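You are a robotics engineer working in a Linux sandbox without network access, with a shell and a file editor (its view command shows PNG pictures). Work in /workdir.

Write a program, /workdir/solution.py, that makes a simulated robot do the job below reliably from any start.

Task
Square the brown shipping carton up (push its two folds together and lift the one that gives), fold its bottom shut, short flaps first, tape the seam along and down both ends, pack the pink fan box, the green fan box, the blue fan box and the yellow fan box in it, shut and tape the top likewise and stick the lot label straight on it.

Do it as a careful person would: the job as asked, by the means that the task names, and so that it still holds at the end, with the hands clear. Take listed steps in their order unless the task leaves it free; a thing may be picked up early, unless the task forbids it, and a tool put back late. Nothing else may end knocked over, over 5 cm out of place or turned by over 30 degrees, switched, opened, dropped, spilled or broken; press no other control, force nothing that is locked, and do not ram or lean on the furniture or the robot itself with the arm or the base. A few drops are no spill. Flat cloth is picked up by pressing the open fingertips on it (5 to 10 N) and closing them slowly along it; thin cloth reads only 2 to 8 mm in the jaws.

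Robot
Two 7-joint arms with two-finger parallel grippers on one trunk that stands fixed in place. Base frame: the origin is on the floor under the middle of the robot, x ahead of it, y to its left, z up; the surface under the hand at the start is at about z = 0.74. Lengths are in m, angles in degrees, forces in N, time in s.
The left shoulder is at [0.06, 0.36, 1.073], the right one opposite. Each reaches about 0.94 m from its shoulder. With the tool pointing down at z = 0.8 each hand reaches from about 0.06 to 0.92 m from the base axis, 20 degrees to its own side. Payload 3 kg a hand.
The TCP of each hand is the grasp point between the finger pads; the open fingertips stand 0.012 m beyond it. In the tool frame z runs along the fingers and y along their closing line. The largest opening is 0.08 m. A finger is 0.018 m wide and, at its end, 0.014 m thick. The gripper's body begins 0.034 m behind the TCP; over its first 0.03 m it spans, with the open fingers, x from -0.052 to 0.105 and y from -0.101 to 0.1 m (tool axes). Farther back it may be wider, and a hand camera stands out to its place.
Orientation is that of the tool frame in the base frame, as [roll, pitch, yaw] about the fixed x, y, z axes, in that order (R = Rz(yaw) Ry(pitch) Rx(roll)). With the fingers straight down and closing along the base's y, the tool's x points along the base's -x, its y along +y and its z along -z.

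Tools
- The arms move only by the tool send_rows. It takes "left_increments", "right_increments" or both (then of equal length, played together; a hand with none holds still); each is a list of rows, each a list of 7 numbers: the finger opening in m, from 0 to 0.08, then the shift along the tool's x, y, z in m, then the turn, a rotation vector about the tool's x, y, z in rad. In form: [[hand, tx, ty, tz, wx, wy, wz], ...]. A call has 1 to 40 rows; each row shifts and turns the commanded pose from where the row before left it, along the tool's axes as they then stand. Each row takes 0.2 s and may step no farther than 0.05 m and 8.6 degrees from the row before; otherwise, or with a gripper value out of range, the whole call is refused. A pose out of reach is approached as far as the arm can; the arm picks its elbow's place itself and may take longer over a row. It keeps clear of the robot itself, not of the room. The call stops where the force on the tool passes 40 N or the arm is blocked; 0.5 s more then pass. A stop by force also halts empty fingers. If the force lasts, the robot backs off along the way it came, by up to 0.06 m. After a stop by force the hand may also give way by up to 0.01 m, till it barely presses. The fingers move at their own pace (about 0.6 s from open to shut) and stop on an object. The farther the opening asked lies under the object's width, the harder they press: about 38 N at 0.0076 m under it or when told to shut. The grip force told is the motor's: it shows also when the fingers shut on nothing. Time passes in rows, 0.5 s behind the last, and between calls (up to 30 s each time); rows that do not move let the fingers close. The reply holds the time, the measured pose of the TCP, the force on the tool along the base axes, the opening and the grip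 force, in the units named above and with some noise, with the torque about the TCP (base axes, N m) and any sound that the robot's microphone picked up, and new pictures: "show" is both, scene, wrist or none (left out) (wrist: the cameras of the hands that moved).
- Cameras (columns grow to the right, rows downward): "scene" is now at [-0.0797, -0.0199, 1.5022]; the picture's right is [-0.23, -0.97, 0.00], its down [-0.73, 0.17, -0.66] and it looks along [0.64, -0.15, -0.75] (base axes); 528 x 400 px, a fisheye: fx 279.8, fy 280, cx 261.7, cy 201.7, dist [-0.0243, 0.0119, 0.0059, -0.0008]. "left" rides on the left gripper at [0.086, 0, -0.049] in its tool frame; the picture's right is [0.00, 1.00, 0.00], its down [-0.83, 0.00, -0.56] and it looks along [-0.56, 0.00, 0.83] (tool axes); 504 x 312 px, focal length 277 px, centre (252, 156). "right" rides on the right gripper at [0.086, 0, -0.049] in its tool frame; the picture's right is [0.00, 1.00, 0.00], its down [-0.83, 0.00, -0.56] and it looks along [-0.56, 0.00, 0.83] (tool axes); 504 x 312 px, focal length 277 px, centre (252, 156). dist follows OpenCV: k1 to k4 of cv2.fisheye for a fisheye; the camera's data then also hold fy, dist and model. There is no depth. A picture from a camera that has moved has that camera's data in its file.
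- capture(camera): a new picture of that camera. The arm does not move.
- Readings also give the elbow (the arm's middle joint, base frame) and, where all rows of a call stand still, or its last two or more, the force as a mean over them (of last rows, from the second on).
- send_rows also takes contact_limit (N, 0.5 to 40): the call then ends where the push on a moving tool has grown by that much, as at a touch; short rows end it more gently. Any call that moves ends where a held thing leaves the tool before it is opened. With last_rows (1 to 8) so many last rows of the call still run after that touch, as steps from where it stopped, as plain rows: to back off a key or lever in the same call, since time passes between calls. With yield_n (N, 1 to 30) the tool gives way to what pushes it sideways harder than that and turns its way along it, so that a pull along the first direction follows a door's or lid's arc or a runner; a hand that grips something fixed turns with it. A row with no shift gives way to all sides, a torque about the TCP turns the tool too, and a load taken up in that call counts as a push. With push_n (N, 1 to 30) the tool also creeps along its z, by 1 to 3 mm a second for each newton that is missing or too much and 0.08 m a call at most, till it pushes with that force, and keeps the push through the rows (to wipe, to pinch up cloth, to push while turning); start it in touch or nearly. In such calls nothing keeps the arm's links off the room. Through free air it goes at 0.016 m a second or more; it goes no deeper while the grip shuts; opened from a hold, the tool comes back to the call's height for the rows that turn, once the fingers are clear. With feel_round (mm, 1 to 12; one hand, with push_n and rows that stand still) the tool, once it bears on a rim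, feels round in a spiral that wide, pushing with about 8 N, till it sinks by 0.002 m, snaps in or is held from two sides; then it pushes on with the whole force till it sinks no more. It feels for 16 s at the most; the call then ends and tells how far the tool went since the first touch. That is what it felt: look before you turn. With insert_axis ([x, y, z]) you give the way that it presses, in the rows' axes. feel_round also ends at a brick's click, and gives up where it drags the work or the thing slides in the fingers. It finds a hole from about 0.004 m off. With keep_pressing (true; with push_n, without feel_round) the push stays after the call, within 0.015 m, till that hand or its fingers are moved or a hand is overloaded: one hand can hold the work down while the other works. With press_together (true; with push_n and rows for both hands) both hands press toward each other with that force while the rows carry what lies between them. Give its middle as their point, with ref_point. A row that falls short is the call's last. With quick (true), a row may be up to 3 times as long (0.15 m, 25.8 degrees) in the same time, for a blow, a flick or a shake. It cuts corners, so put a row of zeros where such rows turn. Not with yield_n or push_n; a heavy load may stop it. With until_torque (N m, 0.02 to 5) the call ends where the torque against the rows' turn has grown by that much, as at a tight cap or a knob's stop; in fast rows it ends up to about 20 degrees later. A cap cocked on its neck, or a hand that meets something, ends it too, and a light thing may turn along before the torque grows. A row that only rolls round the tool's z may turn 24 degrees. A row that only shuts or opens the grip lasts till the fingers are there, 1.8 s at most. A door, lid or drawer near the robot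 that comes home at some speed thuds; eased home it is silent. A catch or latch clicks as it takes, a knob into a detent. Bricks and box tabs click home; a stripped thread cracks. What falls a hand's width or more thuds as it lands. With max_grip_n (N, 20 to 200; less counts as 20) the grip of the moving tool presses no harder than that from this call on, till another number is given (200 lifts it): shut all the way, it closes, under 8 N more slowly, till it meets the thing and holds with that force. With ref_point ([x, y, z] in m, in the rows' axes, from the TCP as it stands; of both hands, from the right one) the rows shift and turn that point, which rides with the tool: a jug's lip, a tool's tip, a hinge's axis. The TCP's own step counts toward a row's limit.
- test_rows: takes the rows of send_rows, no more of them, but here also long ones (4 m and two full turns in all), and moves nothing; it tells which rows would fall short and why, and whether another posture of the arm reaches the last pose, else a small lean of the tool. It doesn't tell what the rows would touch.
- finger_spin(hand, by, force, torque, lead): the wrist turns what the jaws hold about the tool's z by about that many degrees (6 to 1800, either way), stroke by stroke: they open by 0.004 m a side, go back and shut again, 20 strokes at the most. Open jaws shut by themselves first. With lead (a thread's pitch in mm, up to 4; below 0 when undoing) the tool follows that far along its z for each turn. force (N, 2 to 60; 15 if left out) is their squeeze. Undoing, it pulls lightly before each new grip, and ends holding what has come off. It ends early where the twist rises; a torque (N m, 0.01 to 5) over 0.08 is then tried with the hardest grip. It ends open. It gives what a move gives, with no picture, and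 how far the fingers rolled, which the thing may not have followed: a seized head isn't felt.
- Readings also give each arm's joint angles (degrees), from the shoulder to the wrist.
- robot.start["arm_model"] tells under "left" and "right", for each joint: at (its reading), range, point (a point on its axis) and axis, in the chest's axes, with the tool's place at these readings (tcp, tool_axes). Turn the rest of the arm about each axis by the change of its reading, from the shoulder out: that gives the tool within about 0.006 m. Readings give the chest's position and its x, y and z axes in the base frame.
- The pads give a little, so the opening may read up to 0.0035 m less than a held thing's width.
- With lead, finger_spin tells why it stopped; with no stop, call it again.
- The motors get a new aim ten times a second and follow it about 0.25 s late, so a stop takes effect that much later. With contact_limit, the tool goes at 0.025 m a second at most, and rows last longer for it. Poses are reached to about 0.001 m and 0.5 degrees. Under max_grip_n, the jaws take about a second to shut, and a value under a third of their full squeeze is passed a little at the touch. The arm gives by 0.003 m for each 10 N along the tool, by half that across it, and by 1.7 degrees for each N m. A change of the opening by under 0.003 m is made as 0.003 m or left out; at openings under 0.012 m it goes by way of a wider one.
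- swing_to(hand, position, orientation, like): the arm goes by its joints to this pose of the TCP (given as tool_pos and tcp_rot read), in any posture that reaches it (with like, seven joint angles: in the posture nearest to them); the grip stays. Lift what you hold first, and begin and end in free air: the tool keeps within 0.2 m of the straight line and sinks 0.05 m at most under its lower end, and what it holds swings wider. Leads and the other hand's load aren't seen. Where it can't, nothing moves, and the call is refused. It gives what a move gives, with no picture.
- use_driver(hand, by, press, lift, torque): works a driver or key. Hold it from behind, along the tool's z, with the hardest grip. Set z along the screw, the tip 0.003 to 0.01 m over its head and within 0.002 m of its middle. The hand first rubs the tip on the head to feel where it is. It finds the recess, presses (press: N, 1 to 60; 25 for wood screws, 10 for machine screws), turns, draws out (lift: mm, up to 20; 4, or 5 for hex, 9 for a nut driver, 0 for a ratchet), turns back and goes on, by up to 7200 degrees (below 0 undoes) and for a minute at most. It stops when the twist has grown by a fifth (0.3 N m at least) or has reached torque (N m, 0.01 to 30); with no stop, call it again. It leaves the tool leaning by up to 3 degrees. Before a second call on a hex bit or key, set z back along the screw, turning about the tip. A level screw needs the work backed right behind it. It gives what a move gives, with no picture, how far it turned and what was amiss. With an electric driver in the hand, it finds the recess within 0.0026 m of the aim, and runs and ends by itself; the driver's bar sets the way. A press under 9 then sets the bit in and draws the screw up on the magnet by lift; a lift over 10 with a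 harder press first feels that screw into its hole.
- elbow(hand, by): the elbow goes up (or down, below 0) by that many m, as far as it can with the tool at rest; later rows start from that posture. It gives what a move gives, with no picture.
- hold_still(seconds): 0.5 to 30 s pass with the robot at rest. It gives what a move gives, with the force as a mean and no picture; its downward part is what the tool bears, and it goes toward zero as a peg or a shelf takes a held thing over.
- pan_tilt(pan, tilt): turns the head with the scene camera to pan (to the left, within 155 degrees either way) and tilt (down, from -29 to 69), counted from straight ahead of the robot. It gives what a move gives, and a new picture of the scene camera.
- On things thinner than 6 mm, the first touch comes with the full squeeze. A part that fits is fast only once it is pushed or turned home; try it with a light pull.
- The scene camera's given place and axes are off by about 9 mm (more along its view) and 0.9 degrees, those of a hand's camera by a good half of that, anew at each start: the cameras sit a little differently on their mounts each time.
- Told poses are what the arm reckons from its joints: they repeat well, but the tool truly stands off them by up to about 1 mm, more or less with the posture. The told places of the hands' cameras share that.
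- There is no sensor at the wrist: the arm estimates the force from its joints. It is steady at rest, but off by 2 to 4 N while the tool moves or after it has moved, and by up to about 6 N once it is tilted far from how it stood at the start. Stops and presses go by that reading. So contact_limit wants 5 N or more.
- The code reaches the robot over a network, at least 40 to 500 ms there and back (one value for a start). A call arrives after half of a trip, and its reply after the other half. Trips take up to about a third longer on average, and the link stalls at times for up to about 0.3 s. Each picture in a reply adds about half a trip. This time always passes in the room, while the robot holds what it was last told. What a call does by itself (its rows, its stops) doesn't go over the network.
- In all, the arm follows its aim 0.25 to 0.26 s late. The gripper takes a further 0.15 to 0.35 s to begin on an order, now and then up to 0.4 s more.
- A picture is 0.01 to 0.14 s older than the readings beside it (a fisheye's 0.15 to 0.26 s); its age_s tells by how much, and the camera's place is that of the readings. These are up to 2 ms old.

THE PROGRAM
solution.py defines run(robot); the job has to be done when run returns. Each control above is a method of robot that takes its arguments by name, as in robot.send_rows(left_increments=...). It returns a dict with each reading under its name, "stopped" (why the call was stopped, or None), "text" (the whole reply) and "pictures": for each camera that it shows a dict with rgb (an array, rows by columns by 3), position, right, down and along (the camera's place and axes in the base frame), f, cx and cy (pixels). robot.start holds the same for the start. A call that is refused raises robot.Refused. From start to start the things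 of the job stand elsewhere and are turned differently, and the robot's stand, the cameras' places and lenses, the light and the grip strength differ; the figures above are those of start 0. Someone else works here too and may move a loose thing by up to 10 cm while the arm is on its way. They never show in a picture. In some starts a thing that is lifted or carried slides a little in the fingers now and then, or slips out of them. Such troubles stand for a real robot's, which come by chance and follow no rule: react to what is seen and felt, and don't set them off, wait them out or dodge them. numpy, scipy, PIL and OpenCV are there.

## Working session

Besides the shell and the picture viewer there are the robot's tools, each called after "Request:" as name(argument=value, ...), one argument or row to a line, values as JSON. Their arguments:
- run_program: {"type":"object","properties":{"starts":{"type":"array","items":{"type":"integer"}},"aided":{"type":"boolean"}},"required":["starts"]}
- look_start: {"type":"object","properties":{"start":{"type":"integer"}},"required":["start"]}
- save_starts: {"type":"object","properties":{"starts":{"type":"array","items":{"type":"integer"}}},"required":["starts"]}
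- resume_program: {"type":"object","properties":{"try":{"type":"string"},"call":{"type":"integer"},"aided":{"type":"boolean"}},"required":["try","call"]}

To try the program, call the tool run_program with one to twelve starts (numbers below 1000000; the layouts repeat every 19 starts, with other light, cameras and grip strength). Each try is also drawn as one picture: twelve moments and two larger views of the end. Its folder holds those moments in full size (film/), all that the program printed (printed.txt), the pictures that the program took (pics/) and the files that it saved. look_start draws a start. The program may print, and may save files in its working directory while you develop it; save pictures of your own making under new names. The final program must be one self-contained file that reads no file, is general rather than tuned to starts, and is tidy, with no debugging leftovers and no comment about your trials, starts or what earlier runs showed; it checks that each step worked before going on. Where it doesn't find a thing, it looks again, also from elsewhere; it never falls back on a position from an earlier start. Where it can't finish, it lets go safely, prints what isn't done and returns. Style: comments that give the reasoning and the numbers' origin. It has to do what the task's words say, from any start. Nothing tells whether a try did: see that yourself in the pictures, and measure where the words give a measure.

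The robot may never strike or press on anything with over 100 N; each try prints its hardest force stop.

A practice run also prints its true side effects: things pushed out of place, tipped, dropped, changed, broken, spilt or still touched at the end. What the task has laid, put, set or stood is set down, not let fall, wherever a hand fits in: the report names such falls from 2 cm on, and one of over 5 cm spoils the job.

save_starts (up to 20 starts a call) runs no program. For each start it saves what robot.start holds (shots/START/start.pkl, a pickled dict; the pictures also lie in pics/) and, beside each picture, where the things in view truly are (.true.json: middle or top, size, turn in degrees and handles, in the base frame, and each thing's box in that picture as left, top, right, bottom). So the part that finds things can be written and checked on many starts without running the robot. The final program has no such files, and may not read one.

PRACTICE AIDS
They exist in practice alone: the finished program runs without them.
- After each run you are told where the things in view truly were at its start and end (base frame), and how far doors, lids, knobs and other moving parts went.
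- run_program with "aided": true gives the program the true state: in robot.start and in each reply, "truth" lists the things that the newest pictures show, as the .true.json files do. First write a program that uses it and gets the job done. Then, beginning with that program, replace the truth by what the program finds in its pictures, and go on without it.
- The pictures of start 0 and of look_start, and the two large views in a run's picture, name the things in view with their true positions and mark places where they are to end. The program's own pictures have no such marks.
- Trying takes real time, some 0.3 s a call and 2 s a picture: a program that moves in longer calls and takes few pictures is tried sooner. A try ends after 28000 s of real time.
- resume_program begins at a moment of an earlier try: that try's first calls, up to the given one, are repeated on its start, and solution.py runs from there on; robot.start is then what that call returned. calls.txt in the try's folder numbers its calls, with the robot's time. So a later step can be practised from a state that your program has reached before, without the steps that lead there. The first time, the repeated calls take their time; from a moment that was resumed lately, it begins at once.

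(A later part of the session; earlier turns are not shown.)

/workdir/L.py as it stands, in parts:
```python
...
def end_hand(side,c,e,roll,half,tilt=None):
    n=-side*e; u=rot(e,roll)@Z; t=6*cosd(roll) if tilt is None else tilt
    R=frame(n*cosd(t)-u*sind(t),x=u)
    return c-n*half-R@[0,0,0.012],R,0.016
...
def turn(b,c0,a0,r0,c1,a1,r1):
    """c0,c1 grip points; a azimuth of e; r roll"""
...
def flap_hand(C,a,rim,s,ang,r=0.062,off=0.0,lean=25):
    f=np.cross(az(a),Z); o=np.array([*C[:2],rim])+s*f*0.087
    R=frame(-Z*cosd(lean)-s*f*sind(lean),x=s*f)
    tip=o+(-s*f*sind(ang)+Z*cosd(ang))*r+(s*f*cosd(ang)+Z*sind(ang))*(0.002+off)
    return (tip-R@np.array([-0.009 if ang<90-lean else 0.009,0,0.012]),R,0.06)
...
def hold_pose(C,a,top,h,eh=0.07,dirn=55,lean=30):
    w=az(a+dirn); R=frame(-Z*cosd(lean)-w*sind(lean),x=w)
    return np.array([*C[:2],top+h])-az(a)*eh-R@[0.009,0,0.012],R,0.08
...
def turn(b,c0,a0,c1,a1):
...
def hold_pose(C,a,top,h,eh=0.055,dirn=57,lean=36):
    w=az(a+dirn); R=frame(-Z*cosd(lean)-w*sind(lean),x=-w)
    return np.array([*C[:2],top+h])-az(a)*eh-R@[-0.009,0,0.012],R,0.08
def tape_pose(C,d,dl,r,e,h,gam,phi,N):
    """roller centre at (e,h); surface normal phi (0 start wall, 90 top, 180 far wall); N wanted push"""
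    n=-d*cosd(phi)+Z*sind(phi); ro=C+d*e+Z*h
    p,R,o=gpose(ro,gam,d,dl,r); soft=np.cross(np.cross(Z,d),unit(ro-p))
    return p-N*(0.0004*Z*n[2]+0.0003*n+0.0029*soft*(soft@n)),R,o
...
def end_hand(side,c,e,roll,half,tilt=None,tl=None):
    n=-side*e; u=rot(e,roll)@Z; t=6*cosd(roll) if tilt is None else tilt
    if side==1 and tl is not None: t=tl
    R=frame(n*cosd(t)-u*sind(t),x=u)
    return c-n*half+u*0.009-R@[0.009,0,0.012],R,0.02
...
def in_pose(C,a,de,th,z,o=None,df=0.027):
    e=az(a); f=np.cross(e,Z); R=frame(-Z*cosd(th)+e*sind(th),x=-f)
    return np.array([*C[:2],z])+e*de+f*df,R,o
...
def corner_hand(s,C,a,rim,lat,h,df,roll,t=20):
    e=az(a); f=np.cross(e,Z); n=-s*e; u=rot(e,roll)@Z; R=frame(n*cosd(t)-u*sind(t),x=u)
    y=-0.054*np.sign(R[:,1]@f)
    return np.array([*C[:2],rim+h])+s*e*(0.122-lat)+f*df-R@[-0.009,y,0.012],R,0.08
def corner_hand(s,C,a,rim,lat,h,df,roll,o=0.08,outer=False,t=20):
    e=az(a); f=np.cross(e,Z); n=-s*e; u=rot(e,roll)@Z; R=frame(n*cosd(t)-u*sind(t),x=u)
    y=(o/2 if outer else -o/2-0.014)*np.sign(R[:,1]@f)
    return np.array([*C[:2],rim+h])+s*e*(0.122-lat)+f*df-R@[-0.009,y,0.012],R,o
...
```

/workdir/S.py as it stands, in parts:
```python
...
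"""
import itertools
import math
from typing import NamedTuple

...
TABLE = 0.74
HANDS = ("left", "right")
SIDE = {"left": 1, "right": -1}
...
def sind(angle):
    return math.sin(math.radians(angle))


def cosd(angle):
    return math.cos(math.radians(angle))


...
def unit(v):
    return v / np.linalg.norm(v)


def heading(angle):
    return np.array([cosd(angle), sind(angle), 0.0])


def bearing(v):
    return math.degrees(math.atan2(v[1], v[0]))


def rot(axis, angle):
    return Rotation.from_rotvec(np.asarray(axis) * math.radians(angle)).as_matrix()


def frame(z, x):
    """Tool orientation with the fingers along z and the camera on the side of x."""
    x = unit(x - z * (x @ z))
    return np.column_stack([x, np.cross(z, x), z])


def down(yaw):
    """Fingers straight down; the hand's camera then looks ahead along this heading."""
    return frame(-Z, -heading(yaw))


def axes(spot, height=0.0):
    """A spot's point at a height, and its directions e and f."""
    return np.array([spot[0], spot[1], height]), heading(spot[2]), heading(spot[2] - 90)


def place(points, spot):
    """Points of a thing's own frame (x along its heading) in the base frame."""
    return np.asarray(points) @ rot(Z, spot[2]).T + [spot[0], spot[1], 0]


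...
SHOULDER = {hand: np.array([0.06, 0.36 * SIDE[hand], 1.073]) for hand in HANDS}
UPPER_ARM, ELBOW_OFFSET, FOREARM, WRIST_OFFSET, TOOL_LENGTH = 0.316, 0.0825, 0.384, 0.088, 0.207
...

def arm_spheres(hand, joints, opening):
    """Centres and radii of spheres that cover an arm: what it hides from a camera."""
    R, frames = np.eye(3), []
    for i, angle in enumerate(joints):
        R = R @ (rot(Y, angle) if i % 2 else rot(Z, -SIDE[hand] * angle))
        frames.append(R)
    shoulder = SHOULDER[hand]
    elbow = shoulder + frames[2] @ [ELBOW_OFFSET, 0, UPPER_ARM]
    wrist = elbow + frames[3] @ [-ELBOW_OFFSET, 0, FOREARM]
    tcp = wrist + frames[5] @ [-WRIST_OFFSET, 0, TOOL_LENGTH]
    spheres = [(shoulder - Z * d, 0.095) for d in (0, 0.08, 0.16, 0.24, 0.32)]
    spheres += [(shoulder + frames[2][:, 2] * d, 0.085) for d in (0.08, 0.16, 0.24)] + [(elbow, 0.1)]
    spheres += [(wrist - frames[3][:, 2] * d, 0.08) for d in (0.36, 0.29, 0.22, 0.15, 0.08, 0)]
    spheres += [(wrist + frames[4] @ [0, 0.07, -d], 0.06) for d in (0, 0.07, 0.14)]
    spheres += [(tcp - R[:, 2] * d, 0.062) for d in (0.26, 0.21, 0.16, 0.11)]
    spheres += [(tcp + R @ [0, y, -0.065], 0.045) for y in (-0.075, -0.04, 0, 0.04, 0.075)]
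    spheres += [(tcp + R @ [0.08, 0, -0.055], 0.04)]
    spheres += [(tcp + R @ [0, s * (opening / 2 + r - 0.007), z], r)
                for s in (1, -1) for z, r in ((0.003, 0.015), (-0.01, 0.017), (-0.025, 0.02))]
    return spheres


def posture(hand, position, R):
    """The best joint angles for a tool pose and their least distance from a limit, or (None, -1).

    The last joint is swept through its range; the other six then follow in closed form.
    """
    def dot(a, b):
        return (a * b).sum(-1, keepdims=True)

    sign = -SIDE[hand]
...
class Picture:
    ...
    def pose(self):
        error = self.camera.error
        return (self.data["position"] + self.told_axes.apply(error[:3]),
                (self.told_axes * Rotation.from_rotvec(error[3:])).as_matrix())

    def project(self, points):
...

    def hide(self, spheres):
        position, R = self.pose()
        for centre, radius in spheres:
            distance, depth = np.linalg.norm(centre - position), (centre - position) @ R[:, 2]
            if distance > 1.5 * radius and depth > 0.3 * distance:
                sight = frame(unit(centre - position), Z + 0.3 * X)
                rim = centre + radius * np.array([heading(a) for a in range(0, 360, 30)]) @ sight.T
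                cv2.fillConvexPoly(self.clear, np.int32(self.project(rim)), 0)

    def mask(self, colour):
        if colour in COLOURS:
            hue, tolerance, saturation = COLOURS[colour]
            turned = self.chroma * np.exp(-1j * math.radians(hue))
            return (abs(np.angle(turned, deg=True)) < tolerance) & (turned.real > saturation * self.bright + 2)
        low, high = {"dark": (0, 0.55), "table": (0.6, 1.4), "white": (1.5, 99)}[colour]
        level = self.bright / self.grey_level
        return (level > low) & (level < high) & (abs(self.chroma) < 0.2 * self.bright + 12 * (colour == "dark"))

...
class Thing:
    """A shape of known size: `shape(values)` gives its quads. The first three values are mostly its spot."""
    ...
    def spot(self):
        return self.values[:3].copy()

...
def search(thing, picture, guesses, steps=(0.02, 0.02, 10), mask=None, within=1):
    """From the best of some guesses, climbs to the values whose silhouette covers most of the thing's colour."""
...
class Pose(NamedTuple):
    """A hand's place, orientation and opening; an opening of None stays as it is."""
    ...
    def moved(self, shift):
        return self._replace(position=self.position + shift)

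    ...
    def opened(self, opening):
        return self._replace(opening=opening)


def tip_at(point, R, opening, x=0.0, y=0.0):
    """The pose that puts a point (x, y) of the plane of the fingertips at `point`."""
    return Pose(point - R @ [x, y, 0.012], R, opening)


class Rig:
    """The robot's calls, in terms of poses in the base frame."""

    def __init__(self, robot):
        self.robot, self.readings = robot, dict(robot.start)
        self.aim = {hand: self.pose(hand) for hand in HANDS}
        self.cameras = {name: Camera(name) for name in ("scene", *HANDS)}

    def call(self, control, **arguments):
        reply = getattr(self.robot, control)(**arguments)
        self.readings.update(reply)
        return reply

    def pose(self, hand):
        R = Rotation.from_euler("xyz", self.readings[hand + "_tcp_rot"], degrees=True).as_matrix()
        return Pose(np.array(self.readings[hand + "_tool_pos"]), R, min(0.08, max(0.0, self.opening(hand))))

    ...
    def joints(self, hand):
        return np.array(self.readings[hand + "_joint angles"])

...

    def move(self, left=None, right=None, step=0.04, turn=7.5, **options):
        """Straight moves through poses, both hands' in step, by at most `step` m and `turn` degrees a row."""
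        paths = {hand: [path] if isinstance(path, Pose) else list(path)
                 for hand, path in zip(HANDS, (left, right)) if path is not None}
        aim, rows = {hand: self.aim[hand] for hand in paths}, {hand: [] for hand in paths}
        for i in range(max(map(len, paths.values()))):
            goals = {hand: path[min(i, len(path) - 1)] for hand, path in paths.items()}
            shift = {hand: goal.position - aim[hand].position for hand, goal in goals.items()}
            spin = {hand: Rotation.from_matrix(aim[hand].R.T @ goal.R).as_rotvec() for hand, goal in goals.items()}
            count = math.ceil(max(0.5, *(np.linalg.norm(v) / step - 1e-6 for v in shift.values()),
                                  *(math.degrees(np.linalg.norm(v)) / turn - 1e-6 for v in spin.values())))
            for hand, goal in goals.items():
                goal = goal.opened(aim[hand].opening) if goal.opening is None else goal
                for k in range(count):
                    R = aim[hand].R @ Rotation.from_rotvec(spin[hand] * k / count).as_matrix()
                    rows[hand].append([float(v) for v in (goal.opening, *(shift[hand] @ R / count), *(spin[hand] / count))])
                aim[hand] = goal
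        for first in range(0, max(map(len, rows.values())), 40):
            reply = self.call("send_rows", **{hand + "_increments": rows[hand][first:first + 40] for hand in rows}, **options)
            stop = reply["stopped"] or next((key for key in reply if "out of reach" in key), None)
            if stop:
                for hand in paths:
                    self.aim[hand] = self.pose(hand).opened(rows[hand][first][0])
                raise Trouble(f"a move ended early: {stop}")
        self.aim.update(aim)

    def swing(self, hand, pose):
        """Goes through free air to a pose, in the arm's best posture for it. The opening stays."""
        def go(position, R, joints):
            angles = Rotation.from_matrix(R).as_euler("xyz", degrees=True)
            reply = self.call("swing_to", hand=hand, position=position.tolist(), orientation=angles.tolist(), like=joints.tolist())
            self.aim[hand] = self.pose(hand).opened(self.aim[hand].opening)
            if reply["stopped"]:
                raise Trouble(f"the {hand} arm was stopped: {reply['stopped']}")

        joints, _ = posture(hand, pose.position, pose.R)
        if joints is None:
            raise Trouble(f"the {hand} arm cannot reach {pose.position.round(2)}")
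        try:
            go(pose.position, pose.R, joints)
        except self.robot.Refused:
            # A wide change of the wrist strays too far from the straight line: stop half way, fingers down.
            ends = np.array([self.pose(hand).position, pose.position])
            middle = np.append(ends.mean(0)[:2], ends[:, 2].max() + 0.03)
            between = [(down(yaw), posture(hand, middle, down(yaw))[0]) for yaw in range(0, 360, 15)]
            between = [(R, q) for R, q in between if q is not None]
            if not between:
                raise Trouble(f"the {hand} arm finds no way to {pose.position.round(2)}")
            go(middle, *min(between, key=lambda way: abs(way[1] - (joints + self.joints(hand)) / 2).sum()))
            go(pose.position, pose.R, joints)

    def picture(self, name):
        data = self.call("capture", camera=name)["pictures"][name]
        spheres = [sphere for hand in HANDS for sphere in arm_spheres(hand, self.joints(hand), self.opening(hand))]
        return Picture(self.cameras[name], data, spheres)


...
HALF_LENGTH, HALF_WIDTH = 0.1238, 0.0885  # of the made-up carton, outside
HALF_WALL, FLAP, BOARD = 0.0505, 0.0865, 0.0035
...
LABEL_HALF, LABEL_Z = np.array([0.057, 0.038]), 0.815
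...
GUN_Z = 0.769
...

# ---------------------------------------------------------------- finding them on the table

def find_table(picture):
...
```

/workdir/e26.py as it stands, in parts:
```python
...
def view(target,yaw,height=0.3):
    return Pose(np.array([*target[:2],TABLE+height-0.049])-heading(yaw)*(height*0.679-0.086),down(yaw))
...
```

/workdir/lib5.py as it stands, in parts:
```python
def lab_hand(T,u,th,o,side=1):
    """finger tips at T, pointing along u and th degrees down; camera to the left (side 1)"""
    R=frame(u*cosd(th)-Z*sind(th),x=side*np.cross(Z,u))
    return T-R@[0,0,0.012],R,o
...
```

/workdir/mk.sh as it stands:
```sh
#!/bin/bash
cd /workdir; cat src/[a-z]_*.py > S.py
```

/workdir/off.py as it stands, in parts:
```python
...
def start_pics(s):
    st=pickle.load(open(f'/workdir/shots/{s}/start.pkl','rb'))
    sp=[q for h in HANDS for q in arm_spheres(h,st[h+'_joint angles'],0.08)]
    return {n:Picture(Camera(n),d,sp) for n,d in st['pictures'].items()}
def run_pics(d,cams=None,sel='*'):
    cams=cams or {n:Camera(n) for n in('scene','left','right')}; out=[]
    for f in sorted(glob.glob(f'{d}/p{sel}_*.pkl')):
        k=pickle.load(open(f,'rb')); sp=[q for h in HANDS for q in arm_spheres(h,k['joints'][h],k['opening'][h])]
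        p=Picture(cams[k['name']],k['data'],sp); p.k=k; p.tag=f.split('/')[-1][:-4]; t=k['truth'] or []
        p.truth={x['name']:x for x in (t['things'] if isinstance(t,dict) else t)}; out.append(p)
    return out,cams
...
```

```bash
cd /workdir; python3 - <<'EOF'
import re
s=open('src/a_base.py').read()
s=s.replace('''    return Rotation.from_rotvec(np.asarray(axis) * math.radians(angle)).as_matrix()
''','''    return cv2.Rodrigues(axis * math.radians(angle))[0]
''')
s=s.replace('''def down(yaw):
    """Fingers straight down; the hand's camera then looks ahead along this heading."""
    return frame(-Z, -heading(yaw))
''','''def leaning(direction, lean):
    """Straight down, but leaning by an angle towards a level direction."""
    return direction * sind(lean) - Z * cosd(lean)


def down(yaw, lean=0):
    """Fingers down, leaning towards a heading; the hand's camera looks ahead along that heading."""
    return frame(leaning(heading(yaw), lean), -heading(yaw))
''')
a=s.index('def arm_spheres'); b=s.index('def posture')
s=s[:a]+'''def arm_spheres(hand, joints):
    """Spheres (x, y, z, radius) that fill an arm down to its hand."""
    R, frames = np.eye(3), []
    for i, angle in enumerate(joints):
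        R = R @ (rot(Y, angle) if i % 2 else rot(Z, -SIDE[hand] * angle))
        frames.append(R)
    shoulder = SHOULDER[hand]
    elbow = shoulder + frames[2] @ [ELBOW_OFFSET, 0, UPPER_ARM]
    wrist = elbow + frames[3] @ [-ELBOW_OFFSET, 0, FOREARM]
    tcp = wrist + frames[5] @ [-WRIST_OFFSET, 0, TOOL_LENGTH]
    spheres = [(shoulder - Z * d, 0.083) for d in (0, 0.08, 0.16, 0.24, 0.32)]
    spheres += [(shoulder + frames[2][:, 2] * d, 0.073) for d in (0.08, 0.16, 0.24)] + [(elbow, 0.088)]
    spheres += [(wrist - frames[3][:, 2] * d, 0.068) for d in (0.36, 0.29, 0.22, 0.15, 0.08, 0)]
    spheres += [(wrist + frames[4] @ [0, 0.07, -d], 0.048) for d in (0, 0.07, 0.14)]
    spheres += [(tcp - R[:, 2] * d, 0.05) for d in (0.26, 0.21, 0.16, 0.11)]
    return np.array([(*centre, radius) for centre, radius in spheres])


def hand_spheres(position, R, opening):
    """Spheres (x, y, z, radius) that fill a hand: its body, the block and the camera on it, and the fingers."""
    spheres = [(x, y, z, 0.018) for x in (-0.014, 0.014) for y in np.linspace(-0.084, 0.084, 7) for z in (-0.052, -0.082)]
    spheres += [(-0.034, y, -0.062, 0.019) for y in (-0.015, 0.015)] + [(0.048, 0, -0.066, 0.018), (0.084, 0, -0.052, 0.026)]
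    spheres += [(0, side * (opening / 2 + radius), z, radius) for side in (1, -1)
                for z, radius in ((0.004, 0.008), (-0.008, 0.009), (-0.023, 0.012))]
    spheres = np.array(spheres)
    return np.column_stack([position + spheres[:, :3] @ R.T, spheres[:, 3]])


'''+s[b:]
open('src/a_base.py','w').write(s)

s=open('src/b_vision.py').read()
a=s.index('    def hide(self'); b=s.index('    def mask(self')
s=s[:a]+'''    def hide(self, spheres):
        """Marks what the robot's spheres cover, with a seam of a quarter of their radius."""
        position, R = self.pose()
        circle = np.array([heading(a) for a in range(0, 360, 30)])
        for *centre, radius in spheres:
            sight = centre - position
            if np.linalg.norm(sight) > 2 * radius and unit(sight) @ R[:, 2] > 0.3:
                rim = centre + (1.25 * radius + 0.003) * circle @ frame(unit(sight), Z + 0.3 * X).T
                cv2.fillConvexPoly(self.clear, np.int32(self.project(rim)), 0)

'''+s[b:]
open('src/b_vision.py','w').write(s)

s=open('src/c_rig.py').read()
a=s.index('    def move(self'); b=s.index('    def swing(self')
s=s[:a]+'''    def move(self, left=None, right=None, step=0.04, turn=7.5, loose=False, **options):
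        """Straight moves through poses, both hands' in step, by at most `step` m and `turn` degrees a row.

        Any stop is trouble, except with `loose` that something has left the jaws.
        """
        paths = {hand: [path] if isinstance(path, Pose) else list(path)
                 for hand, path in zip(HANDS, (left, right)) if path is not None}
        poses = {hand: [self.aim[hand]] for hand in paths}
        for i in range(max(map(len, paths.values()))):
            legs = {hand: (poses[hand][-1], path[min(i, len(path) - 1)]) for hand, path in paths.items()}
            sizes = [np.linalg.norm(np.reshape(increment(*leg)[1:], (2, 3)), axis=1) for leg in legs.values()]
            count = max(1, math.ceil((np.max(sizes, 0) / [step, math.radians(turn)]).max() - 1e-6))
            for hand, leg in legs.items():
                poses[hand] += [between(*leg, (k + 1) / count) for k in range(count)]
        while len(poses[hand]) > 1:
            rows = {hand + "_increments": [increment(*pair) for pair in zip(way, way[1:41])] for hand, way in poses.items()}
            reply = self.call("send_rows", **rows, **options)
            stop = reply["stopped"] or next((key for key in reply if "out of reach" in key), None)
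            row = re.search(r"row (\\d+)", stop or "")
            poses = {hand: way[min(int(row[1]) if row else 40, len(way) - 1):] for hand, way in poses.items()}
            for hand, way in poses.items():
                self.aim[hand] = self.pose(hand).opened(way[0].opening) if stop else way[0]
            if stop and loose and "left the tool" in stop:
                return self.move(**poses, step=step, turn=turn, loose=loose, **options)
            if stop:
                raise (Touched if "as much as was asked" in stop else Trouble)(f"a move ended early: {stop}")

    def grip(self, hand, opening, force=200):
        """Opens or shuts the fingers, with at most this force, and gives the opening they come to."""
        self.move(**{hand: [self.aim[hand].opened(opening)] * 6}, max_grip_n=force, loose=True)
        return self.opening(hand)

'''+s[b:]
s=s.replace('''class Rig:
''','''def increment(start, goal):
    """The row that leads from one pose to another."""
    spin = Rotation.from_matrix(start.R.T @ goal.R).as_rotvec()
    opening = start.opening if goal.opening is None else goal.opening
    return [float(value) for value in (opening, *((goal.position - start.position) @ start.R), *spin)]


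def between(start, goal, share):
    opening, *row = increment(start, goal)
    shift, spin = np.reshape(row, (2, 3)) * share
    return Pose(start.position + start.R @ shift, start.R @ cv2.Rodrigues(spin)[0], opening)


class Touched(Trouble):
    """A move with a contact limit has met something."""


class Rig:
''')
s=s.replace('''            between = [(down(yaw), posture(hand, middle, down(yaw))[0]) for yaw in range(0, 360, 15)]
            between = [(R, q) for R, q in between if q is not None]
            if not between:''','''            stops = [(down(yaw), posture(hand, middle, down(yaw))[0]) for yaw in range(0, 360, 15)]
            stops = [(R, q) for R, q in stops if q is not None]
            if not stops:''').replace("*min(between, key=lambda way: abs(way[1]","*min(stops, key=lambda stop: abs(stop[1]")
s=s.replace('''        spheres = [sphere for hand in HANDS for sphere in arm_spheres(hand, self.joints(hand), self.opening(hand))]
        return Picture(self.cameras[name], data, spheres)''','''        robot = [arm_spheres(hand, self.joints(hand)) for hand in HANDS] + [hand_spheres(*self.pose(hand)) for hand in HANDS]
        return Picture(self.cameras[name], data, np.concatenate(robot))''')
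open('src/c_rig.py','w').write(s)
s=open('src/a_base.py').read().replace("import itertools\nimport math\n","import contextlib\nimport itertools\nimport math\nimport re\n"); open('src/a_base.py','w').write(s)

s=open('src/d_things.py').read()
s=s.replace('''# ---------------------------------------------------------------- finding them on the table
''','''def carried(colour, quads, pose, holding, values, spread):
    """A thing in a hand; `holding(values)` gives the hand's pose in the thing's own frame."""
    def shape(values):
        hand = holding(values)
        return (quads - hand.position) @ hand.R @ pose.R.T + pose.position

    return Thing(colour, shape, values, spread)


class Stance(NamedTuple):
    """How the made-up carton stands: on a long wall or not, the height of its middle, and if the lower end is shut."""
    on_wall: bool
    height: float
    shut: bool


TUBE, BOTTOM_UP = Stance(True, 0.8285, False), Stance(False, 0.8765, False)
ON_SIDE, UPRIGHT = Stance(True, 0.8285, True), Stance(False, 0.792, True)


def carton_quads(stance, values):
    """Values: the spot, the walls' skew, and how far the upper flaps are folded in (left, near, right, far).

    On a long wall, the upper flaps point at the robot and a positive skew leans the top to the right.
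    """
    skew, flaps, half = values[3], values[4:], Z * HALF_WALL
    corners = np.array([(u * HALF_LENGTH + v * HALF_WIDTH * sind(skew), v * HALF_WIDTH * cosd(skew), 0)
                        for u, v in ((1, -1), (1, 1), (-1, 1), (-1, -1))])
    quads = []
    for i, (a, b, angle) in enumerate(zip(corners, np.roll(corners, -1, 0), flaps)):
        quads.append([a - half, b - half, b + half, a + half])
        along = unit(b - a)
        for up, fold in ((Z, angle), (-Z, 90 * stance.shut)):
            hinge = up * (HALF_WALL + BOARD / 2 * sind(fold) - (0 if i % 2 else BOARD))
            p, q = a + hinge + along * BOARD, b + hinge - along * BOARD
            tip = FLAP * (up * cosd(fold) + np.array([-along[1], along[0], 0]) * sind(fold))
            quads.append([p, q, q + tip, p + tip])
    if stance.on_wall:
        return place(np.array(quads) @ rot(X, 90), values) + Z * (TABLE + HALF_WIDTH * cosd(skew))
    return place(quads, values) + Z * stance.height


def made_up(stance, spot, flaps=(0, 0, 0, 0)):
    return Thing("card", lambda values: carton_quads(stance, values), (*spot, 0, *flaps), (0.05, 0.05, 20, 5, 8, 8, 8, 8))


# ---------------------------------------------------------------- finding them on the table
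''')
open('src/d_things.py','w').write(s)

s=open('off.py').read()
s=s.replace("sp=[q for h in HANDS for q in arm_spheres(h,st[h+'_joint angles'],0.08)]","sp=np.concatenate([arm_spheres(h,st[h+'_joint angles']) for h in HANDS]+[hand_spheres(np.array(st[h+'_tool_pos']),down(0),0.08) for h in HANDS])")
s=s.replace("sp=[q for h in HANDS for q in arm_spheres(h,k['joints'][h],k['opening'][h])]","sp=np.concatenate([arm_spheres(h,k['joints'][h]) for h in HANDS]+[hand_spheres(*k['pose'][h]) for h in HANDS])")
open('off.py','w').write(s)
EOF
cat > src/e_poses.py <<'EOF'


# ---------------------------------------------------------------- the hands' poses for each piece of work
# In these, `side` is +1 for the left hand or end and -1 for the right one. A finger's edge is 0.009 from its middle.

EDGE = 0.009
CLEAR_Z = 1.1  # hands swing about above the leaflet and the carton's tallest stance, both about 1.01
PARK = {"left": Pose(np.array([0.40, 0.40, 1.14]), down(-50)), "right": Pose(np.array([0.36, -0.58, 1.16]), down(40))}


def gaze(target, yaw, distance, lean=0):
    """Turns the hand's camera, which looks 34 degrees off the fingers, on a point."""
    R = down(yaw, lean)
    return Pose(target - distance * leaning(heading(yaw), 34 + lean) - R @ [0.086, 0, -0.049], R)


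def watching(side, spot):
    """Sees the carton, top and end wall, from beyond one end, and leaves the head its view."""
    return gaze(np.append(spot[:2], 0.87), spot[2] + 90 + 90 * side, 0.42, 8)


def dragging(hand, point):
    """Shut fingers on a point, leaning away from the shoulder for more reach."""
    away = heading(bearing(point - SHOULDER[hand]))
    return tip_at(point, frame(leaning(away, 20), away), 0.0, -EDGE)


def at_fold(side, spot, along, height, lean=0, finger=0.012):
    """The flank of the fingers, `finger` beyond the TCP, against a fold of the carton; the hand leans to the left."""
    middle, e, f = axes(spot, height)
    R = frame(leaning(-e, lean), side * e)
    return Pose(middle + e * along - f * 0.015 - R @ [-EDGE, 0, finger], R, 0.04)


def raising(spot, angle, squeeze, left_lean, right_lean):
    """The right fold is lifted straight up till the end walls stand at an angle; the left hand follows the other."""
    left = at_fold(1, spot, 0.2045 - squeeze - 0.17 * (1 - cosd(angle)), 0.7415 + 0.018 * sind(left_lean), left_lean)
    right = at_fold(-1, spot, squeeze - 0.2055, 0.7415 + 0.17 * sind(angle), right_lean).moved(-Z * 0.006 * (angle > 0))
    return left, right if right_lean == 0 else at_fold(-1, spot, squeeze - 0.2055, 0.7475 + 0.17 * sind(angle), right_lean, 0)


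def leaning_over(spot, angle, press):
    """The right hand on the tube's upper right edge, with the end walls at an angle; `spot` is of its lower wall."""
    radius = 0.177 - press
    return at_fold(-1, spot, -0.12 - radius * cosd(angle), TABLE + BOARD + radius * sind(angle), 30, 0)


def at_end(side, point, azimuth, roll, half, tilt=6):
    """Fingertips against an end wall, `half` from the middle. Rolling from -90 to 0 turns the near side up."""
    e = heading(azimuth)
    up = rot(e, roll) @ Z
    tilt *= cosd(roll)
    R = frame(-side * e * cosd(tilt) - up * sind(tilt), up)
    return tip_at(point + side * e * half + up * EDGE, R, 0.02, EDGE)


class Turn(NamedTuple):
    """A quarter turn: the grip (towards the robot, up) from the carton's middle, and how far beyond the work spot it lands."""
    before: Stance
    after: Stance
    grip: tuple
    beyond: float
    tilt: float  # the hands rise to this as they set the carton down, to keep the wrists off the table's things


TURNS = (Turn(TUBE, BOTTOM_UP, (0.02, 0.061), 0, 6), Turn(BOTTOM_UP, ON_SIDE, (0.02, 0.0235), 0.043, 6),
         Turn(ON_SIDE, UPRIGHT, (0.03, 0.0605), 0, 25))
TURN_Z = 1.02  # the carton's far corner swings 0.22 under the grip


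def landing(turn, work):
    return np.append(work[:2] + axes(work)[2][:2] * turn.beyond, work[2])


def turn_grips(turn, start, goal):
    near, up = turn.grip
    return (axes(start, turn.before.height + up)[0] - axes(start)[2] * near,
            axes(goal, turn.after.height + near + 0.0005)[0] + axes(goal)[2] * up)


# Heights of the short flaps' hinges, of the long flaps' hinges and of the shut flaps' face.
LEVELS = {BOTTOM_UP: (0.923, 0.927, 0.929), UPRIGHT: (0.841, 0.843, 0.845)}
HINGE_ALONG, HINGE_ACROSS = 0.122, 0.087


def inside(spot, z, along, across=0.027, roll=0, opening=None):
    """Fingers down, closing along the seam. At 0.027 across, camera and body just fit between the long flaps."""
    middle, e, f = axes(spot, z)
    return Pose(middle + e * along + f * across, frame(leaning(e, roll), -f), opening)


def on_short_flap(side, spot, inward, height):
    """The back of the inner finger, 0.054 from the TCP, inside and above a short bottom flap's hinge."""
    return inside(spot, LEVELS[BOTTOM_UP][0] + height + 0.012, side * (HINGE_ALONG - inward + 0.054), opening=0.08)


def at_corner(side, spot, inward, height, across, roll, opening=0.08, far=False):
    """From beyond an end, one finger on the short top flap (the near one, or the far one's pad), one by the far flap."""
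    middle, e, f = axes(spot, LEVELS[UPRIGHT][0] + height)
    up = rot(e, roll) @ Z
    R = frame(-side * e * cosd(20) - up * sind(20), up)
    finger = (opening / 2 if far else -opening / 2 - 0.014) * np.sign(R[:, 1] @ f)
    return tip_at(middle + side * e * (HINGE_ALONG - inward) + f * across, R, opening, -EDGE, finger)


def on_long_flap(side, spot, stance, angle, radius=0.062, off=0.0):
    """Fingertips on a long flap that stands at an angle: the left hand has the near one, the right hand the far one."""
    middle, _, f = axes(spot, LEVELS[stance][1])
    inward = side * f
    tip = (middle - inward * HINGE_ACROSS + (inward * sind(angle) + Z * cosd(angle)) * radius
           + (Z * sind(angle) - inward * cosd(angle)) * (0.002 + off))
    return tip_at(tip, frame(leaning(inward, 25), -inward), 0.06, -EDGE if angle < 65 else EDGE)


def holding(spot, stance, height, along=-0.055, yaw=57, lean=36):
    """The left hand astride the seam, a finger on each long flap, leaning out of the gun's way."""
    middle, e, _ = axes(spot, LEVELS[stance][2] + height)
    away = -heading(spot[2] + yaw)
    return tip_at(middle + e * along, frame(leaning(away, lean), away), 0.08, -EDGE)


# The jaws hold the gun's handle; a `hold` is the gun's pitch in them and the TCP's x and z in the gun's frame.
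NOMINAL_HOLD = (66, -0.133, 0)
NOSE, ROLLER, ROLLER_RADIUS = np.array([0.1535, -0.017, -0.029]), np.array([0.1415, -0.0505, 0]), 0.012
TAPE_LEG = {BOTTOM_UP: 0.052, UPRIGHT: 0.045}  # how far down the ends; at the top the gun must stay off the table


def gun_holding(hold):
    return Pose(np.array([hold[1], -0.017, hold[2]]), rot(Y, -hold[0]) @ down(0), 0.0)


def pivoting(spot, hold, pitch):
    """The hand on the handle while the gun, nose on the table, is pitched up and turns in the loose jaws.

    The last third of the turn comes from leaning the hand instead, which saves reach.
    """
    turned, lean = rot(Z, spot[2]), max(0, pitch - 15) * 0.4
    nose = place(NOSE + Z * GUN_Z, spot)
    return Pose(nose + turned @ rot(Y, pitch - lean) @ (gun_holding(hold).position - NOSE), down(spot[2], lean), 0.0)


def rolling(spot, stance, hold, along, height, pitch, normal=0, push=0):
    """The gun's roller at a place beside the carton, pressing with `push` on a face whose normal is given as an angle
    (0 left end, 90 top, 180 right end). The gun's nose points along e at a pitch of 0 and down at -90.
    """
    middle, e, f = axes(spot, LEVELS[stance][2] + height)
    roller, outward = middle + e * along, e * cosd(normal) + Z * sind(normal)
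    gun, hand = rot(f, pitch) @ np.column_stack([e, Z, f]), gun_holding(hold)
    position = roller + gun @ (hand.position - ROLLER)
    # Measured give in m per N: the arm's, and mainly the wrist's, across the long lever of the gun.
    soft = np.cross(f, unit(roller - position))
    give = 0.0004 * Z * outward[2] + 0.0003 * outward + 0.0029 * soft * (soft @ outward)
    return Pose(position - push * give, gun @ hand.R, 0.0)


# A `grip` on a fan box: camera at its tail (0) or head (180), TCP beyond its middle, lean, TCP's height.
PACKING_GRIPS = [(flip, 0.016, 0, 0.771) for flip in (0, 180)]
OTHER_GRIPS = [(flip, offset, lean, z) for lean in (0, 12, -12, 24, -24) for z in (0.771, 0.776)
               for offset in (0.016, -0.016, 0.034, -0.034) for flip in (0, 180)]


def on_box(spot, grip):
    flip, offset, lean, z = grip
    return Pose(np.append(spot[:2], z) + heading(spot[2] + flip) * offset, down(spot[2] + flip, lean), 0.066)


def with_label(tip, direction, slope, opening):
    """Fingers along a direction and sloping down, one above and one below the label; the camera is on their right."""
    return tip_at(tip, frame(leaning(direction, 90 - slope), np.cross(direction, Z)), opening)


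def peeling(label, pulled, opening=0.0):
    """Pinches the label 0.015 in from its loose end and peels it at 50 degrees; `pulled` is below 0 on the way in."""
    middle, u, _ = axes(label, LABEL_Z + 0.006)
    way = u if pulled < 0 else u * (1 - cosd(50)) + Z * sind(50)
    return with_label(middle - u * (LABEL_HALF[0] - 0.015) + way * pulled, u, 36 + min(6, max(0, pulled * 400)), opening)


LABEL_ACROSS = 0.043  # the middle of the far top flap, where the leaflet shows the label


def laying(spot, along, height, opening=0.0):
    middle, e, f = axes(spot, LEVELS[UPRIGHT][2] + height)
    return with_label(middle + f * LABEL_ACROSS + e * along, -e, 55, opening)


def dabbing(spot, along, height):
    middle, e, f = axes(spot, LEVELS[UPRIGHT][2] + height)
    return tip_at(middle + f * LABEL_ACROSS + e * along, frame(leaning(e, 25), -e), 0.03, EDGE)
EOF
./mk.sh; cat > k20.py <<'EOF'
import S,numpy as np
ns={}
exec(''.join(open(f'lib{i}.py').read() for i in range(6)),ns)
O=type('O',(),ns)
def cmp(t,a,b): print(t,np.round((a[0]-b[0])*1000,1),round(np.degrees(np.linalg.norm(S.Rotation.from_matrix(a[1]@b[1].T).as_rotvec())),2),a[2],b[2])
W=np.array([0.52,-0.2,70]);C=np.array([0.52,-0.2,0]);e=S.heading(70);f=S.heading(-20);Z=S.Z
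cmp('end',S.at_end(1,C+Z,70,-30,0.12),O.end_hand(1,C+Z,e,-30,0.12)); cmp('end',S.at_end(1,C+Z,70,0,0.12,27),O.end_hand(1,C+Z,e,0,0.12,6,27))
cmp('corner',S.at_corner(-1,W,.02,.01,.03,-25,.06,True),O.corner_hand(-1,C,70,.841,.02,.01,.03,-25,.06,True))
for s in(1,-1): cmp('long',S.on_long_flap(s,W,S.BOTTOM_UP,70,.05,.01),O.flap_hand(C,70,.927,-s,70,.05,.01))
cmp('hold',S.holding(W,S.UPRIGHT,.01),O.hold_pose(C,70,.845,.01))
for k in((-.13,-.04,280,0,6),(0.05,.012,300,90,5),(.13,-.04,322,180,9)): cmp('tape',S.rolling(W,S.UPRIGHT,(66,-.133,0),-k[0],k[1],k[2]-360,k[3],k[4]),O.tape_pose(C+Z*.845,-e,66,.133,*k))
cmp('in',S.inside(W,.8,.02,roll=13,opening=1),O.in_pose(C,70,.02,13,.8,1))
cmp('lab',S.with_label(C,e,36,0),O.lab_hand(C,e,36,0,-1))
# squaring
RL=O.frame([0,0,-1],x=[0,1,0]); RR=O.frame([0,0,-1],x=[0,-1,0]); X=S.X
pl=np.array([.53,.034,.7415]);pr=np.array([.53,-.3755,.7415]);c=np.array([-.009,0,.012]);c2=np.array([-.009,0,0]);sp=np.array([.545,-.17,90])
for a,s,tl,ll in ((4,.009,0,0),(50,.002,10,8),(72,0.002,30,24)):
    t=np.radians(a); p=pr+np.array([0,s,0.006+0.170*np.sin(t)]); R=O.rot(X,-tl)@RR; R2=O.rot(X,-ll)@RL; q=pl+np.array([0,-0.170*(1-np.cos(t))-s,0.018*np.sin(np.radians(ll))])
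    l,r=S.raising(sp,a,s,ll,tl); cmp('sql',l,(q-R2@c,R2,0)); cmp('sqr',r,(p-R@c2,R,0))
low=np.array([.545,-.206,90])
for a,P in((80,(.5307,-.3673,.9099)),(100,(.5307,-.3087,.9115)),(120,(.5299,-.2519,.895)),(130,(.5304,-.2266,.8802))): print(a,np.round((S.leaning_over(low,a,0.008).position-P)*1000,1))
EOF
python3 k20.py
```

```text
end [0. 0. 0.] 0.0 0.02 0.02
end [0. 0. 0.] 0.0 0.02 0.02
corner [0. 0. 0.] 0.0 0.06 0.06
long [ 0.  0. -0.] 0.0 0.06 0.06
long [ 0.  0. -0.] 0.0 0.06 0.06
hold [0. 0. 0.] 0.0 0.08 0.08
tape [ 0. -0.  0.] 0.0 0.0 0.0
tape [0. 0. 0.] 0.0 0.0 0.0
tape [0. 0. 0.] 0.0 0.0 0.0
in [0. 0. 0.] 0.0 1 1
lab [0. 0. 0.] 0.0 0 0
sql [0.  0.5 0. ] 0.0 0.04 0
sqr [0. 0. 0.] 0.0 0.04 0
sql [0.  0.5 0. ] 0.0 0.04 0
sqr [0. 0. 0.] 0.0 0.04 0
sql [0.  0.5 0. ] 0.0 0.04 0
sqr [0. 0. 0.] 0.0 0.04 0
80 [-0.7  4.2  4.5]
100 [-0.7  4.3  2.9]
120 [ 0.1  2.6 -0.6]
130 [-0.4  1.4 -2.7]
```

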